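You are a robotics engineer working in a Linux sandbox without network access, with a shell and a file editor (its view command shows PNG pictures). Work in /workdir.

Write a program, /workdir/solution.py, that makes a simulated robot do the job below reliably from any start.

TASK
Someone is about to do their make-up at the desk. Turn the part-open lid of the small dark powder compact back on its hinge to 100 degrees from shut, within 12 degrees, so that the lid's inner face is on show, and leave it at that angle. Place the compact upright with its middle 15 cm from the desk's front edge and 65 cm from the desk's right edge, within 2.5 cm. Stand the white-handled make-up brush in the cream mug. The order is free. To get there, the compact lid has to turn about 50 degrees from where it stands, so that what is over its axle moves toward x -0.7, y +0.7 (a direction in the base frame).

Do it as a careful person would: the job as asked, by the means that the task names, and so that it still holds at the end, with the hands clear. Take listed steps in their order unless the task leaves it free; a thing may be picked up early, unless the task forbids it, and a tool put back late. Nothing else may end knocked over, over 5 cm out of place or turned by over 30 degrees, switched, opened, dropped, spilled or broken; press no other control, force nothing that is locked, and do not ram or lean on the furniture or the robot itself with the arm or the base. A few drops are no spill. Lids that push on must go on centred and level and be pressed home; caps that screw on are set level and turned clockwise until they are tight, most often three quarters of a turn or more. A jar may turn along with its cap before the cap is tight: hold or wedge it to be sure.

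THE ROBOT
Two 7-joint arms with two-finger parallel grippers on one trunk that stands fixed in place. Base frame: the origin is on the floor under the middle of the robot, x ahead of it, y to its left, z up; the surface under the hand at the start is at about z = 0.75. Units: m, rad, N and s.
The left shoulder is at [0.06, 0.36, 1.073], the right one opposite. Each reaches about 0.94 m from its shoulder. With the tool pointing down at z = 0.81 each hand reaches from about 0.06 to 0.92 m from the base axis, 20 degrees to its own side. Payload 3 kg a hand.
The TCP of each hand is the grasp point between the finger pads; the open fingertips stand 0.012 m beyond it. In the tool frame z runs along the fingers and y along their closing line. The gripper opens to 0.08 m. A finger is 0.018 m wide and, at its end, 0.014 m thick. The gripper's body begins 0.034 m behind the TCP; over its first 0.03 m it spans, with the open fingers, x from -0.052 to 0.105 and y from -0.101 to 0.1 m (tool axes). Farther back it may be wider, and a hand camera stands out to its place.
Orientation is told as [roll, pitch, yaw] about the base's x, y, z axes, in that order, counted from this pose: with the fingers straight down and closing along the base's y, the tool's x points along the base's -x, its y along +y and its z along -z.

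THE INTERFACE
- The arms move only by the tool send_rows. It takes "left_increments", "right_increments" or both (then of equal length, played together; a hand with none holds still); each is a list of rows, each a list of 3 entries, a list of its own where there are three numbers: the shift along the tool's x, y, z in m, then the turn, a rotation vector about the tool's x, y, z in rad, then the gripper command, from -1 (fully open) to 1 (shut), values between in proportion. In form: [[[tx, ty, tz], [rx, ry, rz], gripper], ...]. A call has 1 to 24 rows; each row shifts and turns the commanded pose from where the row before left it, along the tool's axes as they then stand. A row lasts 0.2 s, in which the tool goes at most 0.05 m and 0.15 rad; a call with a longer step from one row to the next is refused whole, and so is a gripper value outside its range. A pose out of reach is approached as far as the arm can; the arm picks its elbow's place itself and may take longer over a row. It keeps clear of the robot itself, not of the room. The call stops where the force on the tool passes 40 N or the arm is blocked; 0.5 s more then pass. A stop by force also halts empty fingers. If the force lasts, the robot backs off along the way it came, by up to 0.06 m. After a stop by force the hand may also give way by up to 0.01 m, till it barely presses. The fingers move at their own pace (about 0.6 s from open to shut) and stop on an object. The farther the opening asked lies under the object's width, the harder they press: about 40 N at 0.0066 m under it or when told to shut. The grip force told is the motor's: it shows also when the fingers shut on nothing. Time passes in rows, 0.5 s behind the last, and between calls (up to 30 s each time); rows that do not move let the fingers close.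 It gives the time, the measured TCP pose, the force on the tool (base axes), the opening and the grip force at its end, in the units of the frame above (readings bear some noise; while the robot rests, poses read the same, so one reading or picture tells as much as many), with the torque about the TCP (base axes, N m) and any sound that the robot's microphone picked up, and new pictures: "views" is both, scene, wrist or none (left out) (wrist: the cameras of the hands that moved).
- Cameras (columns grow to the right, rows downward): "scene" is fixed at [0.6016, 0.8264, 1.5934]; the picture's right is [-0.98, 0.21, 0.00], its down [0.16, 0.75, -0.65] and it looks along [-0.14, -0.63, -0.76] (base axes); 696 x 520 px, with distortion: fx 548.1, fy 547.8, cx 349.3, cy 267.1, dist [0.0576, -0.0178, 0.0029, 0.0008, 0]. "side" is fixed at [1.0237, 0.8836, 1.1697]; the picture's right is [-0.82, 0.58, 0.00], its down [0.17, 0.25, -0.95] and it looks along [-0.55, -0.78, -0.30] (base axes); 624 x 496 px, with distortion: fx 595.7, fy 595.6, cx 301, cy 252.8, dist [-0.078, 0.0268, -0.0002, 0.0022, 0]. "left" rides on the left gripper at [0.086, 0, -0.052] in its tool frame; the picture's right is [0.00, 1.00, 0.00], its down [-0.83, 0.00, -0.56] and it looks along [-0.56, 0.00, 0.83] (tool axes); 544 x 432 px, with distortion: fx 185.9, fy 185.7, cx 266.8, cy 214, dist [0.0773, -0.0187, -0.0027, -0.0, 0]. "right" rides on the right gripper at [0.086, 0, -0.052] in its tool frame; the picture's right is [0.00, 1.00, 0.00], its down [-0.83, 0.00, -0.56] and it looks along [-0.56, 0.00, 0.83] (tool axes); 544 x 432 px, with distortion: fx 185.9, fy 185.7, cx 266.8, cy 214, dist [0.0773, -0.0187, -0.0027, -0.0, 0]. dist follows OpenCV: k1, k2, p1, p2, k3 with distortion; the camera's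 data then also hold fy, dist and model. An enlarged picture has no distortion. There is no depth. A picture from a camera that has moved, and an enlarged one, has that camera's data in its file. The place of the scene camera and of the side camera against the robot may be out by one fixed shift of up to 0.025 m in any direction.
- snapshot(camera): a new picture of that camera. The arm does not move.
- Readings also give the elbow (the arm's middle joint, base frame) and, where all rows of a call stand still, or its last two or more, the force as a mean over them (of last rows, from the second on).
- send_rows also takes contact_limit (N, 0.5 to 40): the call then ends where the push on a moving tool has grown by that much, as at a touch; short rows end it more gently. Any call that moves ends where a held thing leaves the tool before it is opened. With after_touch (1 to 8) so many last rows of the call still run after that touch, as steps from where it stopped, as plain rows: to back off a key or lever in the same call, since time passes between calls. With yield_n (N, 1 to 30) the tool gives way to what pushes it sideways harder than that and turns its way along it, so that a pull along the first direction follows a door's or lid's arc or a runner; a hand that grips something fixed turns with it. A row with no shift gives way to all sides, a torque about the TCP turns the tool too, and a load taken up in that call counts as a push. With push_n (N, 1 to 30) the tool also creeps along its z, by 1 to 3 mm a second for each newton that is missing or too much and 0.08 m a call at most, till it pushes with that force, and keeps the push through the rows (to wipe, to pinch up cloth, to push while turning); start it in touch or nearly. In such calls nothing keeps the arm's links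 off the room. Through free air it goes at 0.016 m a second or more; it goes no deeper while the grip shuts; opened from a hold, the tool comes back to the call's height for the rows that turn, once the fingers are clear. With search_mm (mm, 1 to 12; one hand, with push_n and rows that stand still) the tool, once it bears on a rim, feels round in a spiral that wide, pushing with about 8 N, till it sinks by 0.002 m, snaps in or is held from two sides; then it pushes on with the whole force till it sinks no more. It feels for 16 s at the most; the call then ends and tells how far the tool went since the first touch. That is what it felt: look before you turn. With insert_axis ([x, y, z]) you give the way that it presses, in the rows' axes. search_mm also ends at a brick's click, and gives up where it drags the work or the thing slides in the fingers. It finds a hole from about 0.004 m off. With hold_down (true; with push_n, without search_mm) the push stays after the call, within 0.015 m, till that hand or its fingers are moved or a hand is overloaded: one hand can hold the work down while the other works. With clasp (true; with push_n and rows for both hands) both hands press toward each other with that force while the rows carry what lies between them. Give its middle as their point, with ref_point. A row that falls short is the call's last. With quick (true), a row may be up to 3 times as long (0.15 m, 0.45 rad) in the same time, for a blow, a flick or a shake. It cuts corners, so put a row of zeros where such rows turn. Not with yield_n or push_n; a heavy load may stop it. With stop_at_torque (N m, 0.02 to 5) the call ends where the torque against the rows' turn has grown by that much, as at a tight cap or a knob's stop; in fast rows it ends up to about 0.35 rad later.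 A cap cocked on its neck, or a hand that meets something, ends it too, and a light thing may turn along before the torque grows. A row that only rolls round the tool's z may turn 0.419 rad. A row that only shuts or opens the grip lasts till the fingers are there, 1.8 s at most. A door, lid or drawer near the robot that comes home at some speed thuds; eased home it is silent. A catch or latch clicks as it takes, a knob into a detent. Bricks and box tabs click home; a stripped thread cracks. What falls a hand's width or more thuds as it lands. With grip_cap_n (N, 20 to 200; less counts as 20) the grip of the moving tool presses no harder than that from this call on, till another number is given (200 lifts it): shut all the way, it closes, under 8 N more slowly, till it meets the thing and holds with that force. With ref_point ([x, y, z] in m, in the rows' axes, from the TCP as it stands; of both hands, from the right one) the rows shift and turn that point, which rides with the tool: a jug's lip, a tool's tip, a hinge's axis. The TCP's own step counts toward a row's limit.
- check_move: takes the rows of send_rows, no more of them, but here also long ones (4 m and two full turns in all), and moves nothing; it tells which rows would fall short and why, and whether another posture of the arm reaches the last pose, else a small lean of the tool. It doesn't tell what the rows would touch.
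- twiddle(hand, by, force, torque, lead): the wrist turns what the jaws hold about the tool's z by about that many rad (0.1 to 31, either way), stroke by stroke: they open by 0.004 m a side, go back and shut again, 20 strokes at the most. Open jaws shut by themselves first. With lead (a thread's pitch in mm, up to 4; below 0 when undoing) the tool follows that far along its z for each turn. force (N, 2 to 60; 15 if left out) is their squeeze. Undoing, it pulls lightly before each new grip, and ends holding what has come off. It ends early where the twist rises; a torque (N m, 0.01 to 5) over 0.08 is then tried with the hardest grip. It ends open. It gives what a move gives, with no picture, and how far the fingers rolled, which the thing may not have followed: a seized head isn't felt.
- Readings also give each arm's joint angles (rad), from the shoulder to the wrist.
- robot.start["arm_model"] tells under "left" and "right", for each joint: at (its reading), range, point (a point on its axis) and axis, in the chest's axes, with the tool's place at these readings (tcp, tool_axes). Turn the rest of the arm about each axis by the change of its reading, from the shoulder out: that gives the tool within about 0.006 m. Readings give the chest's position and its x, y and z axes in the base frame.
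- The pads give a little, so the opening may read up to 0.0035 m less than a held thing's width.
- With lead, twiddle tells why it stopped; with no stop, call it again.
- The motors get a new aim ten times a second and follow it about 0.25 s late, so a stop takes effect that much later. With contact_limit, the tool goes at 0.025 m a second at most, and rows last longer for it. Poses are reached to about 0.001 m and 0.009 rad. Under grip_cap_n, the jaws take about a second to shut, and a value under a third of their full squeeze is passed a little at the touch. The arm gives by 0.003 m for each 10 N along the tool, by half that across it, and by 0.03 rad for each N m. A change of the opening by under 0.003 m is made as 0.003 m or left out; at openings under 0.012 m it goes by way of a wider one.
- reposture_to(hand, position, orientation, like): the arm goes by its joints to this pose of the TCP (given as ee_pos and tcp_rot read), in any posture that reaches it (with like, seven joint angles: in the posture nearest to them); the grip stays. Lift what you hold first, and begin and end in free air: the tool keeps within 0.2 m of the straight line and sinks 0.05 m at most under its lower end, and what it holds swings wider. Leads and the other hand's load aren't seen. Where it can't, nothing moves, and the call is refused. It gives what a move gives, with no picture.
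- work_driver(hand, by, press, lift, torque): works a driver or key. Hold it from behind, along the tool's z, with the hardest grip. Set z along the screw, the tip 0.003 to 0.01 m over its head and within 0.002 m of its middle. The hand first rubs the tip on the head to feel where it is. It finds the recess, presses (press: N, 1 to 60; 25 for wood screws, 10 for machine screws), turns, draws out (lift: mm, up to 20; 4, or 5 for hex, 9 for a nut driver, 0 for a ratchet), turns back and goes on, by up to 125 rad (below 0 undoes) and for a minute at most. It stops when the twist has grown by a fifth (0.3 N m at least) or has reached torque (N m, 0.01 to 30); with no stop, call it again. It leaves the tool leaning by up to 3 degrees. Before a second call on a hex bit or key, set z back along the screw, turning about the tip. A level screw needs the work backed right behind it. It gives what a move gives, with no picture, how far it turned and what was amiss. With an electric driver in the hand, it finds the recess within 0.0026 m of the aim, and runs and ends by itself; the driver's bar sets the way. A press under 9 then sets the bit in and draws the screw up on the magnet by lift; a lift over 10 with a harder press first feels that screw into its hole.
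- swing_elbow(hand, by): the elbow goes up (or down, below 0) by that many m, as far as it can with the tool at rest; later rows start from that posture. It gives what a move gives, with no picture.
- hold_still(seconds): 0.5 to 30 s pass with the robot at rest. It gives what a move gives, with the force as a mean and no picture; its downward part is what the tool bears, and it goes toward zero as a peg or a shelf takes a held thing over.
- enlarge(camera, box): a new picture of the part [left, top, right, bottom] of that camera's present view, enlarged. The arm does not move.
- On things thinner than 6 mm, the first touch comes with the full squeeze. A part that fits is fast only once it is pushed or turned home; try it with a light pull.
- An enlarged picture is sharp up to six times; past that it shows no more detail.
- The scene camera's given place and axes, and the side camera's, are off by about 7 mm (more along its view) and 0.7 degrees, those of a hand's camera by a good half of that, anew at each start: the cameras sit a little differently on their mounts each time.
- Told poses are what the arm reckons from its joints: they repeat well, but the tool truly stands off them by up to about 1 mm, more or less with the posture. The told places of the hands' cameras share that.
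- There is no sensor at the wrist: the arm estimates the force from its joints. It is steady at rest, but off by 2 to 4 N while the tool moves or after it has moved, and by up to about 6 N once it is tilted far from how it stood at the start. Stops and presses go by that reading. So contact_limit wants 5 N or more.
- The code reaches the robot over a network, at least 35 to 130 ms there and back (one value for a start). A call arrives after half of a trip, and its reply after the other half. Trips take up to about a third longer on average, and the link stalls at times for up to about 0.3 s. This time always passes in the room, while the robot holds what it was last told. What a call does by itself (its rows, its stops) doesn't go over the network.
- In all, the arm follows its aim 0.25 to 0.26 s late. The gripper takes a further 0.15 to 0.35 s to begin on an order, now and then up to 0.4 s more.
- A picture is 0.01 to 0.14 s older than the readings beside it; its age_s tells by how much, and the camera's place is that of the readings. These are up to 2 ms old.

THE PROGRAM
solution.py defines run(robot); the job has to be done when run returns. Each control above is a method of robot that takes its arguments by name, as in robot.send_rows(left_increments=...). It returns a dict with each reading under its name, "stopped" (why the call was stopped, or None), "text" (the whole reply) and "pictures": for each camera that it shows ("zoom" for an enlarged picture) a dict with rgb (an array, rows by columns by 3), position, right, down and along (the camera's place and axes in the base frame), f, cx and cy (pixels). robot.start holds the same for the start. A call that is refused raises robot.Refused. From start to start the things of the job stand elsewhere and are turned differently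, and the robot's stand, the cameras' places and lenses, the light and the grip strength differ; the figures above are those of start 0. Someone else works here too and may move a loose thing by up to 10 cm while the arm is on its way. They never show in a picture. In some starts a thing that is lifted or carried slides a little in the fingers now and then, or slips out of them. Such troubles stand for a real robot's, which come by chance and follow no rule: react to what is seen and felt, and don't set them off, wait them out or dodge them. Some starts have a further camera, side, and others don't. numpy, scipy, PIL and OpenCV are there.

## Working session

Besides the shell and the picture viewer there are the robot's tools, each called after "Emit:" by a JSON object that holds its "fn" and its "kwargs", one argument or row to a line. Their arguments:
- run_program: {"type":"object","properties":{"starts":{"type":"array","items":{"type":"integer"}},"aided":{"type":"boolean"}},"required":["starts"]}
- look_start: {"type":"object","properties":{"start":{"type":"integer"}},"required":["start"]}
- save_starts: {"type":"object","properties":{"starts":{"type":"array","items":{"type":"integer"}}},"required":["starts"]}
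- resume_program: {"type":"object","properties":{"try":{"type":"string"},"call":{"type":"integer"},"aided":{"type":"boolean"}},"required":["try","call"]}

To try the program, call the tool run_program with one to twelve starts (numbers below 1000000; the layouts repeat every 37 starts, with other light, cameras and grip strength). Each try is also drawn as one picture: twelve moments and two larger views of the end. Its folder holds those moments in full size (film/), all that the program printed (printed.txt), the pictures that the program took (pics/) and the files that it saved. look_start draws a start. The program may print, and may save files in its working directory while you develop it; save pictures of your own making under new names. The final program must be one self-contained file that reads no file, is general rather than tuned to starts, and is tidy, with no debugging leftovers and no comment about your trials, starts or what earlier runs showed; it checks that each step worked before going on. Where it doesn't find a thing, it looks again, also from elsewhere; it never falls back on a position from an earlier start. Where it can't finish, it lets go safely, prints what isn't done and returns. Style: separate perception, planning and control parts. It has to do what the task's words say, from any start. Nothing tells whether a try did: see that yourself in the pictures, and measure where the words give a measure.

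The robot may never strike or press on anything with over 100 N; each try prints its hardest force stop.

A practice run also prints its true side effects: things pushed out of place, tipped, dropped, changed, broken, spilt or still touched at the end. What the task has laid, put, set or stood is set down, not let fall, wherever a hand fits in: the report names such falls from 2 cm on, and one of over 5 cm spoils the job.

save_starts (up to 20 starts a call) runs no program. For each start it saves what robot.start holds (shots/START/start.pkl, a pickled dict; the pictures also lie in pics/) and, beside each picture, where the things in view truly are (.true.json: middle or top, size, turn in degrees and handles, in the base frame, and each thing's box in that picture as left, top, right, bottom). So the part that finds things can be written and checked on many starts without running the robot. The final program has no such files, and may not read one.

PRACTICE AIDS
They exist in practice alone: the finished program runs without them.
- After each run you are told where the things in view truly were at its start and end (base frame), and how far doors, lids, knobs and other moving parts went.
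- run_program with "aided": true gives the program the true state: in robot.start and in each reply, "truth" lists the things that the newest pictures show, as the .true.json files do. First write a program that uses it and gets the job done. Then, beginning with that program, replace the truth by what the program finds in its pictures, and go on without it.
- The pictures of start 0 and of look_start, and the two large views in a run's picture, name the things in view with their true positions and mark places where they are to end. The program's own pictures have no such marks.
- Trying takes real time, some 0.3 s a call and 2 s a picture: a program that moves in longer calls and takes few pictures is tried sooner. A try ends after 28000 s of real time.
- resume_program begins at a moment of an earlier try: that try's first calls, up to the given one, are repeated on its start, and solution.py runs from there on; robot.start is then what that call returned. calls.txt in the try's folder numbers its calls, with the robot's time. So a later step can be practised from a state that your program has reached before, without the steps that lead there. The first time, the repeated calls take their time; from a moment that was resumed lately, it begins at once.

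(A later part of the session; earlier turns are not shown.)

```bash
cd /workdir && cat build.sh && wc -l src/*.py && cat src/0_common.py src/2_planning.py
```

```text
#!/bin/bash
cd /workdir; cat src/0_common.py src/1_perception.py src/2_planning.py src/3_control.py "$@" > solution.py; python3 -m py_compile solution.py
  222 src/0_common.py
  442 src/1_perception.py
  445 src/2_planning.py
  554 src/3_control.py
 1663 total
"""Stand the make-up brush in the mug, open the powder compact and put it in its place.

The file has four parts: the shapes of the things, perception (pictures in, places out),
planning (places in, hand poses out) and control (which alone talks to the robot).
"""
from collections import Counter
from contextlib import suppress
from dataclasses import dataclass, replace
from itertools import product
from typing import Callable

import cv2
import numpy as np
from scipy.optimize import least_squares
from scipy.spatial.transform import Rotation

# ======================================================================================
# The job and the shapes of the things (m, rad)
# ======================================================================================

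DESK_Z = 0.75
GOAL_FROM_FRONT, GOAL_FROM_RIGHT = 0.15, 0.65
PLACE_AIM, PLACE_LIMIT = 0.010, 0.025
LID_START, LID_GOAL = np.radians(50), np.radians(100)
LID_AIM, LID_LIMIT = np.radians(6), np.radians(12)

COMPACT_HALF, COMPACT_CORNER = 0.031, 0.012
BASE_HEIGHT, LID_THICKNESS, POWDER_RADIUS = 0.014, 0.0075, 0.0254
LID_STOP = np.radians(115)

MUG_RADIUS, MUG_BORE, MUG_HEIGHT, MUG_FLOOR, MUG_HANDLE_REACH = 0.039, 0.035, 0.095, 0.007, 0.078

# Lengths along the brush count from the tip of its handle.
FERRULE_START, FERRULE_END, HEAD_MIDDLE, BRUSH_LENGTH = 0.097, 0.132, 0.153, 0.173
HANDLE_RADIUS, HEAD_RADIUS = 0.007, 0.0155
LYING_TIP_HEIGHT, LYING_PITCH = 0.004, np.radians(4)

UP = np.array([0.0, 0.0, 1.0])
SIDES = ("left", "right")


class Trouble(Exception):
    """A step cannot go on as planned."""


def unit(vector):
    return np.asarray(vector, float) / np.linalg.norm(vector)


def level(angle):
    """The horizontal unit vector with this heading."""
    return np.array([np.cos(angle), np.sin(angle), 0.0])


def circle(count):
    """Headings evenly all round."""
    return np.arange(count) * 2 * np.pi / count


def wrap(angle):
    return (angle + np.pi) % (2 * np.pi) - np.pi


def turn(axis, angle):
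    return Rotation.from_rotvec(np.asarray(axis) * angle).as_matrix()


def frame(z, x):
    """Axes (as columns) with this z, and with x as near to the given one as can be."""
    z = unit(z)
    x = unit(x - z * (x @ z))
    return np.column_stack([x, np.cross(z, x), z])


@dataclass(frozen=True)
class Pose:
    point: np.ndarray
    axes: np.ndarray

    def shifted(self, offset):
        return Pose(self.point + offset, self.axes)

    def backed(self, distance):
        return self.shifted(-distance * self.axes[:, 2])

    def turned(self, centre, rotation):
        return Pose(centre + rotation @ (self.point - centre), rotation @ self.axes)

    def to_base(self, points):
        return self.point + points @ self.axes.T

    def to_local(self, points):
        return (points - self.point) @ self.axes


@dataclass(frozen=True)
class Desk:
    corner: np.ndarray      # front right corner of the top
    heading: float          # from the front edge toward the back

    def point(self, from_front, from_right):
        return self.corner + from_front * level(self.heading) + from_right * level(self.heading + np.pi / 2)

    def from_front(self, points):
        return (points - self.corner) @ level(self.heading)

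    def from_right(self, points):
        return (points - self.corner) @ level(self.heading + np.pi / 2)

    @property
    def goal(self):
        return self.point(GOAL_FROM_FRONT, GOAL_FROM_RIGHT)


@dataclass(frozen=True)
class Compact:
    x: float
    y: float
    heading: float          # from the hinge toward the clasp
    lid: float              # angle from shut

    @property
    def foot(self):
        return np.array([self.x, self.y, DESK_Z])

    @property
    def middle(self):
        return self.foot + 0.03 * UP

    @property
    def base_pose(self):
        return Pose(self.foot, frame(UP, level(self.heading)))

    @property
    def hinge(self):
        return self.foot - COMPACT_HALF * level(self.heading) + BASE_HEIGHT * UP

    @property
    def hinge_axis(self):
        """The lid opens by a positive turn about this."""
        return level(self.heading - np.pi / 2)

    @property
    def lid_pose(self):
        """At the middle of the lid's inner face, with x toward the clasp and z outward."""
        return self.base_pose.shifted(BASE_HEIGHT * UP).turned(self.hinge, turn(self.hinge_axis, self.lid))


@dataclass(frozen=True)
class Mug:
    x: float
    y: float
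    handle: float = None    # heading of the handle, where it was seen

    @property
    def foot(self):
        return np.array([self.x, self.y, DESK_Z])

    @property
    def middle(self):
        return self.foot + MUG_HEIGHT / 2 * UP

    @property
    def rim(self):
        return self.foot + MUG_HEIGHT * UP

    @property
    def pose(self):
        return Pose(self.foot, frame(UP, level(self.handle)))


@dataclass(frozen=True)
class Brush:
    tip: np.ndarray
    axis: np.ndarray        # from the handle's tip toward the bristles

    @classmethod
    def lying(cls, x, y, heading):
        """On the desk, with the start of the ferrule over (x, y)."""
        axis = np.cos(LYING_PITCH) * level(heading) + np.sin(LYING_PITCH) * UP
        tip = np.array([x, y, DESK_Z + LYING_TIP_HEIGHT]) - FERRULE_START * axis * [1, 1, 0]
        return cls(tip, axis)

    @classmethod
    def standing(cls, mug, heading, splay=MUG_BORE - 0.006):
        """At rest in the mug: the handle on the rim, the tip `splay` from the middle toward the opposite wall."""
        tip = mug.foot + (MUG_FLOOR + 0.001) * UP - splay * level(heading)
        return cls(tip, unit(mug.rim + (MUG_BORE - 0.008) * level(heading) - tip))

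    def at(self, length):
        return self.tip + np.multiply.outer(length, self.axis)

    @property
    def middle(self):
        return self.at(FERRULE_START)

    @property
    def heading(self):
        return np.arctan2(self.axis[1], self.axis[0])

    @property
    def stands(self):
        return self.axis[2] > 0.5


@dataclass(frozen=True)
class World:
    desk: Desk = None
    compact: Compact = None
    mug: Mug = None
    brush: Brush = None

    @property
    def missing(self):
        return [name for name, thing in vars(self).items() if thing is None]


# The hand camera's place and its right, down and viewing directions, in the tool frame.
HAND_CAMERA = Pose(np.array([0.086, 0.0, -0.052]),
                   np.column_stack([[0, 1, 0], unit([-0.828, 0, -0.561]), unit([-0.561, 0, 0.828])]))


# ======================================================================================
# Planning
# ======================================================================================

OPEN_GAP, BRUSH_GAP, PINCH_GAP = 0.08, 0.04, 0.045
FINGER_LIFT = 0.002         # fingertips over the desk at a grasp
GOOD_ROOM, LEAST_ROOM = 0.015, 0.006
GOOD_SLACK, LEAST_SLACK = 0.35, 0.08
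TRAVEL_Z = DESK_Z + 0.24
SURVEY_REACH = 0.6          # as far ahead as an arm can hold its camera facing down
APPROACH = 0.065
CARRY_LIFT, DRAW_LIFT = 0.012, 0.002
# Away from the front the desk is crowded, first with flat things and then with tall ones:
# (distance from the front edge, height kept free, room that is left there if need be).
CROWDED = ((0.33, 0.025, LEAST_ROOM), (0.47, 0.22, -np.inf))


class Chain:
    """Kinematics of one arm, for many postures at once."""

    def __init__(self, model, chest):
        self.rest = np.array(model["at"])
        self.low, self.high = np.array(model["range"]).T
        self.points = chest.to_base(np.array(model["point"]))
        self.axes = np.array([unit(axis) for axis in model["axis"]]) @ chest.axes.T
        self.tool = Pose(chest.to_base(np.array(model["tcp"])), chest.axes @ np.array(model["tool_axes"]).T)
        self.seeds = np.tile(self.rest, (3, 1))
        self.seeds[:, 6] = np.linspace(self.low[6], self.high[6], 7)[1::2]

    def forward(self, joints):
        rotation, shift = np.tile(np.eye(3), (len(joints), 1, 1)), np.zeros((len(joints), 3))
        axes, points = [], []
        for axis, point, angle in zip(self.axes, self.points, (joints - self.rest).T):
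            axes.append(rotation @ axis)
            points.append(rotation @ point + shift)
            rotation = rotation @ Rotation.from_rotvec(np.outer(angle, axis)).as_matrix()
            shift = points[-1] - rotation @ point
        tcp = rotation @ self.tool.point + shift
        axes, points = np.stack(axes, 1), np.stack(points, 1)
        jacobian = np.concatenate([np.cross(axes, tcp[:, None] - points), 0.3 * axes], 2).transpose(0, 2, 1)
        return tcp, rotation @ self.tool.axes, jacobian

    def solve(self, joints, poses, rounds):
        """Postures near the given ones for these poses, and their slack to the joints' ends (below 0: missed)."""
        points, axes = np.array([p.point for p in poses]), np.array([p.axes for p in poses])
        for _ in range(rounds):
            tcp, now, jacobian = self.forward(joints)
            twist = Rotation.from_matrix(axes @ now.transpose(0, 2, 1)).as_rotvec()
            error = np.hstack([points - tcp, 0.3 * twist])
            ease = 0.3 * (np.maximum(0, self.low + 0.5 - joints) - np.maximum(0, joints - self.high + 0.5))
            ease[:, 2] -= 0.15 * joints[:, 2]
            flipped = jacobian.transpose(0, 2, 1)
            rest = error[..., None] - jacobian @ ease[..., None]
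            step = ease + (flipped @ np.linalg.solve(jacobian @ flipped + 4e-4 * np.eye(6), rest))[..., 0]
            step *= np.minimum(1, 0.4 / (np.abs(step).max(1, keepdims=True) + 1e-9))
            joints = np.clip(joints + step, self.low, self.high)
        slack = np.minimum(joints - self.low, self.high - joints).min(1)
        slack = np.minimum(slack, joints[:, 3] - 0.65)      # a straight elbow has no reach in reserve
        return joints, np.where(np.linalg.norm(error, axis=1) < 0.01, slack, -1.0)

    def windings(self, sequences):
        """For each sequence of poses and each winding of the wrist: the first posture, and the least slack."""
        joints, stages = np.tile(self.seeds, (len(sequences), 1)), []
        for poses in zip(*sequences):
            joints, slack = self.solve(joints, [p for p in poses for _ in self.seeds], 12 if stages else 30)
            stages.append((joints, slack))
        return stages[0][0], np.min([slack for _, slack in stages], 0)

    def posture(self, poses):
        """The posture at the first pose that leaves the most slack for all of them."""
        joints, slack = self.windings([poses])
        return joints[slack.argmax()]

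    def slack(self, sequences):
        """For each sequence of poses, the least slack in the best winding of the wrist."""
        return self.windings(sequences)[1].reshape(len(sequences), -1).max(1)

    def follow(self, joints, path):
        """The slack at each pose of a path that begins in this posture."""
        joints, slacks = np.array([joints]), []
        for pose in path:
            joints, slack = self.solve(joints, [pose], 4)
            slacks.append(slack[0])
        return np.array(slacks)


def box_points(low, high, spacing=0.009):
    """Points on the faces of a box."""
    ticks = [np.linspace(a, b, max(2, int(np.ceil((b - a) / spacing)) + 1)) for a, b in zip(low, high)]
    grid = np.stack(np.meshgrid(*ticks), -1).reshape(-1, 3)
    return grid[(np.isclose(grid, low) | np.isclose(grid, high)).any(1)]


def finger_points(gap):
    finger = np.vstack([box_points((-0.009, 0, -0.008), (0.009, 0.014, 0.012)),
                        box_points((-0.011, 0.004, -0.036), (0.011, 0.027, -0.016))]) + [0, gap / 2, 0]
    return np.vstack([finger, finger * [1, -1, 1]])


# The gripper's housing, its side socket, the camera with its bracket, and the wrist, in the tool frame.
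BODY_PARTS = (box_points((-0.024, -0.102, -0.14), (0.024, 0.102, -0.035), 0.012),
              box_points((-0.053, -0.018, -0.084), (-0.028, 0.018, -0.046)),
              box_points((-0.014, -0.014, -0.014), (0.014, 0.014, 0.014)) @ HAND_CAMERA.axes.T + [0.087, 0, -0.069],
              np.linspace((0.025, 0, -0.1), (0.075, 0, -0.075), 6),
              lathe(*[(0.055, -back) for back in np.arange(0.1, 0.27, 0.02)], count=21))
BODY_POINTS = np.vstack(BODY_PARTS)


def hand_points(gap):
    return np.vstack([BODY_POINTS, finger_points(gap)])


def hand_blockers(pose, gap, own_camera):
    """The parts of a hand that can hide something from its own camera or from the other one."""
    parts = [*np.split(finger_points(gap), 2), *(BODY_PARTS[:1] if own_camera else BODY_PARTS)]
    return [pose.to_base(part) for part in parts]


def brush_points(brush):
    lengths = np.linspace(0, BRUSH_LENGTH, 20)
    radii = np.where(lengths > FERRULE_END, HEAD_RADIUS, HANDLE_RADIUS)[:, None]
    across = frame(brush.axis, unit([0.3, 0.5, 0.1]) + 0.01 * UP)
    return np.vstack([brush.at(lengths) + radii * (across @ level(a)) for a in circle(6)])


def compact_points(compact):
    h = COMPACT_HALF
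    return np.vstack([compact.base_pose.to_base(box_points((-h, -h, 0), (h, h, BASE_HEIGHT))),
                      compact.lid_pose.to_base(box_points((-h, -h, 0), (h, h, LID_THICKNESS)))])


def box_distance(points, pose, low, high):
    local = pose.to_local(points)
    return np.linalg.norm(np.maximum(0, np.maximum(low - local, local - high)), axis=-1)


def post_distance(points, foot, radius, height):
    local = points - foot
    return np.hypot(np.maximum(0, np.hypot(local[:, 0], local[:, 1]) - radius), np.maximum(0, local[:, 2] - height))


def rod_distance(points, brush, start, end, radius):
    nearest = brush.at(np.clip((points - brush.tip) @ brush.axis, start, end))
    return np.linalg.norm(points - nearest, axis=-1) - radius


def room(world, points):
    """The least distance of these points from the things of the world and the crowded part of the desk."""
    gaps, height = [np.ones(1)], points[:, 2] - DESK_Z
    if world.desk:
        depth = world.desk.from_front(points)
        gaps += [np.maximum(start - depth, height - top).clip(min=least) for start, top, least in CROWDED]
    points = points[height < BRUSH_LENGTH + 0.05]
    if world.mug:
        mug = world.mug
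        gaps.append(post_distance(points, mug.foot, MUG_RADIUS, MUG_HEIGHT))
        if mug.handle is None:
            gaps.append(post_distance(points, mug.foot, MUG_HANDLE_REACH, MUG_HEIGHT - 0.008))
        else:
            far_corner = MUG_HANDLE_REACH, 0.012, MUG_HEIGHT - 0.008
            gaps.append(box_distance(points, mug.pose, (0, -0.012, 0), far_corner))
    if world.compact:
        h = COMPACT_HALF
        gaps.append(box_distance(points, world.compact.base_pose, (-h, -h, 0), (h, h, BASE_HEIGHT)))
        gaps.append(box_distance(points, world.compact.lid_pose, (-h, -h, -0.003), (h + 0.002, h, LID_THICKNESS)))
< truncated lines 396-406 >
...rld, path, gap, load=None):
    """Room along a path for the hand and its load (points in the tool frame); the hand's body also clears the desk."""
    points = hand_points(gap) if load is None else np.vstack([hand_points(gap), load])
    return min(room(world, swept(path, points)), swept(path, BODY_POINTS)[:, 2].min() - DESK_Z)


def blend(start, end, step=0.04, angle=0.12, long_way=False):
    """Poses on a straight line from start (left out) to end; long_way turns the other way round the vertical."""
    quaternion = Rotation.from_matrix(end.axes @ start.axes.T).as_quat()
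    spin = wrap(2 * np.arctan2(quaternion[2], quaternion[3]))
    if long_way:
        spin -= np.copysign(2 * np.pi, spin)
    lean = Rotation.from_matrix(start.axes.T @ turn(UP, -spin) @ end.axes).as_rotvec()
    shift = end.point - start.point
    count = int(max(np.linalg.norm(shift) / step, (abs(spin) + np.linalg.norm(lean)) / angle)) + 1
    return [Pose(start.point + part * shift, turn(UP, part * spin) @ start.axes @ turn(lean, part))
            for part in np.arange(1, count + 1) / count]


def through(poses, step=0.02, angle=0.12):
    """A fine path through these poses, the first one included."""
    return [poses[0]] + [pose for a, b in zip(poses, poses[1:]) for pose in blend(a, b, step, angle)]


def raised(pose, height):
    return pose.shifted(max(0.0, height - pose.point[2]) * UP)


def plan_routes(world, chain, joints, start, end, gap, load=None, high=False):
    """Clear paths from start to end that the joints allow, the best first; `high` ones pass over everything."""
    def lowest(path):
        return swept(path, hand_points(gap) if load is None else load)[:, 2].min()

    wanted = min(GOOD_ROOM, hand_room(world, [start, end], gap, load)) - 0.002
    floor = min(DESK_Z + 0.01, lowest([start, end])) - 0.002
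    heights = (() if high else (0.0, TRAVEL_Z - 0.1)) + (TRAVEL_Z, TRAVEL_Z + 0.08)
    step, routes = 0.04 if load is None else 0.025, []
    for long_way in (False, True):
        for height in heights:
            above, over = raised(start, height), raised(end, height)
            path = blend(start, above, step) + blend(above, over, step, long_way=long_way) + blend(over, end, step)
            if hand_room(world, path, gap, load) >= wanted and lowest(path) >= floor:
                slacks = chain.follow(joints, path)
                ease = min(slacks[-1], GOOD_SLACK) if slacks.min() >= 0 else -1.0
                routes.append((ease - 0.002 * len(path), path))
                break
    return [path for _, path in sorted(routes, key=lambda route: -route[0])]


@dataclass(frozen=True)
class Option:
    cost: float
    sides: tuple            # the arms that may do it, the preferred one first
    poses: list
    gap: float              # opening of the fingers on the way

    @property
    def side(self):
        return self.sides[0]


def choose(chains, options, room_of, count=4):
    """The best few of the options that have room and are in reach, each with one arm chosen."""
    chosen, waiting = [], sorted(options, key=lambda option: option.cost)
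    while waiting and (len(chosen) < count or waiting[0].cost < chosen[count - 1].cost):
        batch, waiting = [(option, room_of(option)) for option in waiting[:12]], waiting[12:]
        for side, chain in chains.items():
            own = [(option, free) for option, free in batch if side in option.sides and free >= LEAST_ROOM]
            for (option, free), slack in zip(own, chain.slack([option.poses for option, _ in own]) if own else []):
                if slack >= LEAST_SLACK:
                    tightness = 150 * max(0, GOOD_ROOM - free) + 4 * max(0, GOOD_SLACK - slack)
                    cost = option.cost + tightness + 0.7 * option.sides.index(side)
                    chosen.append(replace(option, cost=cost, sides=(side,)))
        chosen.sort(key=lambda option: option.cost)
    return chosen[:count]


def nearer_first(point):
    return SIDES if point[1] > 0.06 else SIDES[::-1]


def camera_pose(place, target, heading):
    """The tool pose that puts the hand camera at place, aimed at target, with the fingers toward heading."""
    down, _, along = frame(target - place, level(heading)).T
    axes = np.column_stack([np.cross(down, along), down, along]) @ HAND_CAMERA.axes.T
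    return Pose(place - axes @ HAND_CAMERA.point, axes)


def survey_poses(desk):
    """Pairs of poses from which the two hand cameras overlook the desk; the later ones are for a second look."""
    front = desk.corner[0] if desk else 0.49
    for depth, left, right in ((0.07, 0.27, -0.33), (0.14, 0.47, -0.12), (0.1, 0.07, -0.55), (-0.08, 0.34, -0.22)):
        places = [np.array([min(front + depth, SURVEY_REACH), y, DESK_Z + 0.4]) for y in (left, right)]
        yield {side: camera_pose(place, place + [0.08, 0, -0.4], 0.0) for side, place in zip(SIDES, places)}


def watch_pose(side, target, work=()):
    """Well to that hand's own side of the target and of other places of work, looking across at the target."""
    sign = 1 if side == "left" else -1
    reach = max(sign * point[1] for point in (target, *work))
    place = np.array([0.5, sign * np.clip(reach + 0.45, 0.05, 0.62), DESK_Z + 0.36])
    return camera_pose(place, target + 0.03 * UP, -sign * np.pi / 2)


def plan_look(world, chains, side, target, outward):
    """Poses with the camera close above the target, at best upright and on its `outward` side."""
    options, foot = [], np.array([target[0], target[1], DESK_Z])
    swings = np.radians([0, 30, -30, 60, -60, 90, -90, 135, -135, 180])
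    for swing, height, lean in product(swings, (0.17, 0.22), np.radians([0, 15, 30])):
        away = level(np.arctan2(outward[1], outward[0]) + swing)
        pose = Pose(foot + height * UP - 0.02 * away, frame(-UP, away)).turned(foot, turn([0, -1, 0], lean))
        options.append(Option(abs(swing) + 10 * height + 3 * lean, (side,), [pose], OPEN_GAP))
    return choose(chains, options, lambda option: hand_room(world, option.poses, OPEN_GAP) - 0.01)


def on_desk(pose, gap):
    """The pose moved up or down so that its fingertips just clear the desk."""
    return pose.shifted((DESK_Z + FINGER_LIFT - pose.to_base(finger_points(gap))[:, 2].min()) * UP)


def brush_grasp(brush, length, tilt, roll, flip=1):
    """Fingers across the lying brush, the hand tilted toward the bristles; with flip 1 the camera is over them."""
    ahead = level(brush.heading)
    axes = turn(ahead, roll) @ frame(-np.cos(tilt) * UP - np.sin(tilt) * ahead, flip * ahead)
    pose = on_desk(Pose(brush.at(length), axes), BRUSH_GAP)
    return pose.shifted(np.cross(ahead, UP) * np.tan(roll) * (pose.point[2] - brush.at(length)[2]))


def as_held(pose, brush):
    """The brush in the tool frame, once the fingers have drawn it into the plane between them."""
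    return Brush(pose.to_local(brush.tip) * [1, 0, 1], unit(brush.axis @ pose.axes * [1, 0, 1]))


def plan_insertion(world, chains, side, held):
    """Poses (over the mug, tip on its floor, backed off) for a brush that lies as `held` in the tool frame."""
    mug, options = world.mug, []
    others = [world.desk.goal] + ([world.compact.foot] if world.compact else [])
    for heading, lean in product(circle(16), np.radians([12, 15])):
        axis = np.cos(lean) * UP + np.sin(lean) * level(heading)
        axes = frame(axis, level(heading)) @ frame(held.axis, UP).T
        down = Pose(mug.foot + MUG_FLOOR * UP - 0.007 * level(heading) - axes @ held.tip, axes)
        head = Brush.standing(mug, heading).at(HEAD_MIDDLE)
        crowding = sum(max(0.0, 0.2 - np.linalg.norm((head - other)[:2])) for other in others)
        poses = [down.shifted((MUG_HEIGHT + 0.015) * UP), down, down.backed(APPROACH)]
        options.append(Option(10 * crowding + lean, (side,), poses, BRUSH_GAP))
    bare = replace(world, brush=None)
    return choose(chains, options, lambda option: hand_room(bare, through(option.poses), BRUSH_GAP) + 0.004)


def plan_brush_pick(world, chains):
    """Grasps (above, on the brush, lifted) from which the same hand can stand the brush in the mug."""
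    brush, options = world.brush, []
    for tilt, roll in product(np.radians([25, 18]), np.radians([0, 10, -10, 20, -20])):
        grasp = brush_grasp(brush, 0.114, tilt, roll)
        poses = [grasp.shifted(APPROACH * UP), grasp, grasp.shifted(0.11 * UP)]
        options.append(Option(3 * abs(roll) - 3 * tilt, nearer_first(world.mug.foot), poses, BRUSH_GAP))
    bare = replace(world, brush=None)
    for plan in choose(chains, options, lambda option: hand_room(bare, through(option.poses[1:], 0.03), BRUSH_GAP), 8):
        if plan_insertion(world, chains, plan.side, as_held(plan.poses[1], brush)):
            yield plan


def free_places(world, size):
    """Points of the desk's front strip, the roomiest and most central first."""
    places = [world.desk.point(depth, along) for depth in (0.11, 0.16) for along in np.arange(0.35, 1.05, 0.05)]
    return sorted(places, key=lambda p: 0.25 * abs(p[1]) - min(size, room(world, (p + 0.03 * UP)[None])))


def plan_brush_lay(world, chains, side, held):
    """Poses (above, down, above) that lay a held brush where it is easy to pick up."""
    bare, options = replace(world, brush=None), []
    for rank, place in enumerate(free_places(bare, 0.17)[:5]):
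        for heading in circle(8):
            brush = Brush.lying(place[0], place[1], heading)
            regrasp = brush_grasp(brush, 0.114, np.radians(25), 0.0)
            if min(hand_room(bare, [regrasp], BRUSH_GAP), room(bare, brush_points(brush)) - 0.01) < GOOD_ROOM:
                continue
            axes = frame(brush.axis, -UP) @ frame(held.axis, UP).T
            down = Pose(brush.tip - axes @ held.tip, axes)
            down = raised(down, on_desk(down, BRUSH_GAP).point[2])
            reach = max(0.0, GOOD_SLACK - chains[nearer_first(world.mug.foot)[0]].slack([[regrasp]])[0])
            poses = [down.shifted(0.11 * UP), down, down.shifted(APPROACH * UP)]
            options.append(Option(0.1 * rank + 4 * reach, (side,), poses, BRUSH_GAP))
    return choose(chains, options, lambda option: hand_room(bare, through(option.poses[:2], 0.03), BRUSH_GAP))


def plan_brush_shift(world, chains):
    """Any grasp (above, on the brush, lifted) that gets the brush out of a tight or far place."""
    brush, options = world.brush, []
    for length, tilt, flip in product((0.1, 0.075, 0.05, 0.025), np.radians([0, -20, 15]), (1, -1)):
        grasp = brush_grasp(brush, length, tilt, 0.0, flip)
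        poses = [grasp.shifted(APPROACH * UP), grasp, grasp.shifted(0.11 * UP)]
        options.append(Option(10 * (0.1 - length) + abs(tilt), nearer_first(brush.middle), poses, BRUSH_GAP))
    bare = replace(world, brush=None)
    return choose(chains, options, lambda option: hand_room(bare, through(option.poses[1:], 0.03), BRUSH_GAP))


def lid_grasp(compact, offset, flip):
    """Fingers on the lid's side edges; the hand is `offset` further round the hinge than the lid itself."""
    lid = compact.lid_pose
    axes = turn(compact.hinge_axis, offset) @ frame(-lid.axes[:, 0], -flip * lid.axes[:, 2])
    return Pose(lid.to_base(np.array([0.012, 0, LID_THICKNESS / 2])), axes)


def lid_pinch(compact, swing, flip):
    """Fingers on the lid's two faces, at a corner and so clear of the clasp, which could hook over a pad."""
    lid = compact.lid_pose
    axes = turn(lid.axes[:, 2], swing) @ frame(-lid.axes[:, 0], flip * lid.axes[:, 1])
    return Pose(lid.to_base(np.array([0.023, np.copysign(0.022, swing), LID_THICKNESS / 2])), axes)


def base_grasp(compact, tilt, flip):
    """Fingers on the base's sides, the hand tilted away from the open lid."""
    ahead = level(compact.heading)
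    axes = frame(-np.cos(tilt) * UP - np.sin(tilt) * ahead, flip * ahead)
    return on_desk(Pose(compact.foot + 0.008 * ahead, axes), OPEN_GAP)


def plan_lid(world, chains):
    """Poses (backed off, on the lid, half way, at the goal angle, backed off) that turn the lid on its hinge."""
    compact, options = world.compact, []
    sweep = LID_GOAL - compact.lid
    for offset, flip in product(np.radians([-22, -10, 2, 14, 26, 38, 48]), (1, -1)):
        grasp = lid_grasp(compact, offset, flip)
        arc = [grasp.turned(compact.hinge, turn(compact.hinge_axis, part * sweep)) for part in (0, 0.5, 1)]
        lean = abs(compact.lid + sweep / 2 + offset - np.pi / 2)
        poses = [grasp.backed(APPROACH)] + arc + [arc[-1].backed(APPROACH)]
        options.append(Option(1.5 * lean - 0.1 * flip, nearer_first(compact.foot), poses, OPEN_GAP))
    bare = replace(world, compact=None)
    return choose(chains, options, lambda option: hand_room(bare, through(option.poses), OPEN_GAP))


def plan_compact_move(world, chains, grasps, lifts):
    """Poses (backed off, grasp, lifted, over the goal, down, backed off) for grasps given as (cost, pose, gap)."""
    compact, options = world.compact, []
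    bare, alone = replace(world, compact=None), replace(world, mug=None, brush=None)
    for cost, grasp, gap in grasps:
        own = hand_room(alone, [grasp.backed(0.02), grasp], gap) + 0.004
        if min(own, hand_room(bare, [grasp], gap)) < LEAST_ROOM:
            continue
        for spin, lift in product(np.radians([0, 30, -30, 60, -60, 90, -90, 125, -125]), lifts):
            down = grasp.turned(compact.foot, turn(UP, spin)).shifted(world.desk.goal - compact.foot)
            carry = [grasp, grasp.shifted(lift * UP), down.shifted(lift * UP), down]
            options.append(Option(cost + 0.6 * abs(spin) + 20 * lift, nearer_first(compact.foot),
                                  [grasp.backed(APPROACH)] + carry + [down.backed(APPROACH)], gap))

    def room_of(option):
        load = option.poses[1].to_local(compact_points(compact))
        free = hand_room(bare, through(option.poses, 0.03, 0.25), option.gap)
        return min(free, room(replace(bare, desk=None), swept(through(option.poses[1:5]), load)))

    return choose(chains, options, room_of)


def plan_carry(world, chains):
    """Lift the open compact by its base and set it down at the goal."""
    grasps = [(abs(tilt - 0.38) - 0.1 * flip, base_grasp(world.compact, tilt, flip), OPEN_GAP)
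              for tilt, flip in product(np.radians([12, 22, 32, 42]), (1, -1))]
    return plan_compact_move(world, chains, grasps, (CARRY_LIFT, 0.2))


def plan_draw(world, chains):
    """Draw the compact over the desk by its lid, for where its base is out of reach or hemmed in."""
    compact, leans = world.compact, np.radians([-22, 22, -38, 38, -54, 54])
    grasps = [(abs(lean), lid_grasp(compact, np.pi / 2 - compact.lid + lean, flip), OPEN_GAP)
              for lean, flip in product([0.0, *leans], (1, -1))]
    grasps += [(2 + abs(swing), lid_pinch(compact, swing, flip), PINCH_GAP) for swing, flip in product(leans, (1, -1))]
    return plan_compact_move(world, chains, grasps, (DRAW_LIFT,))
```

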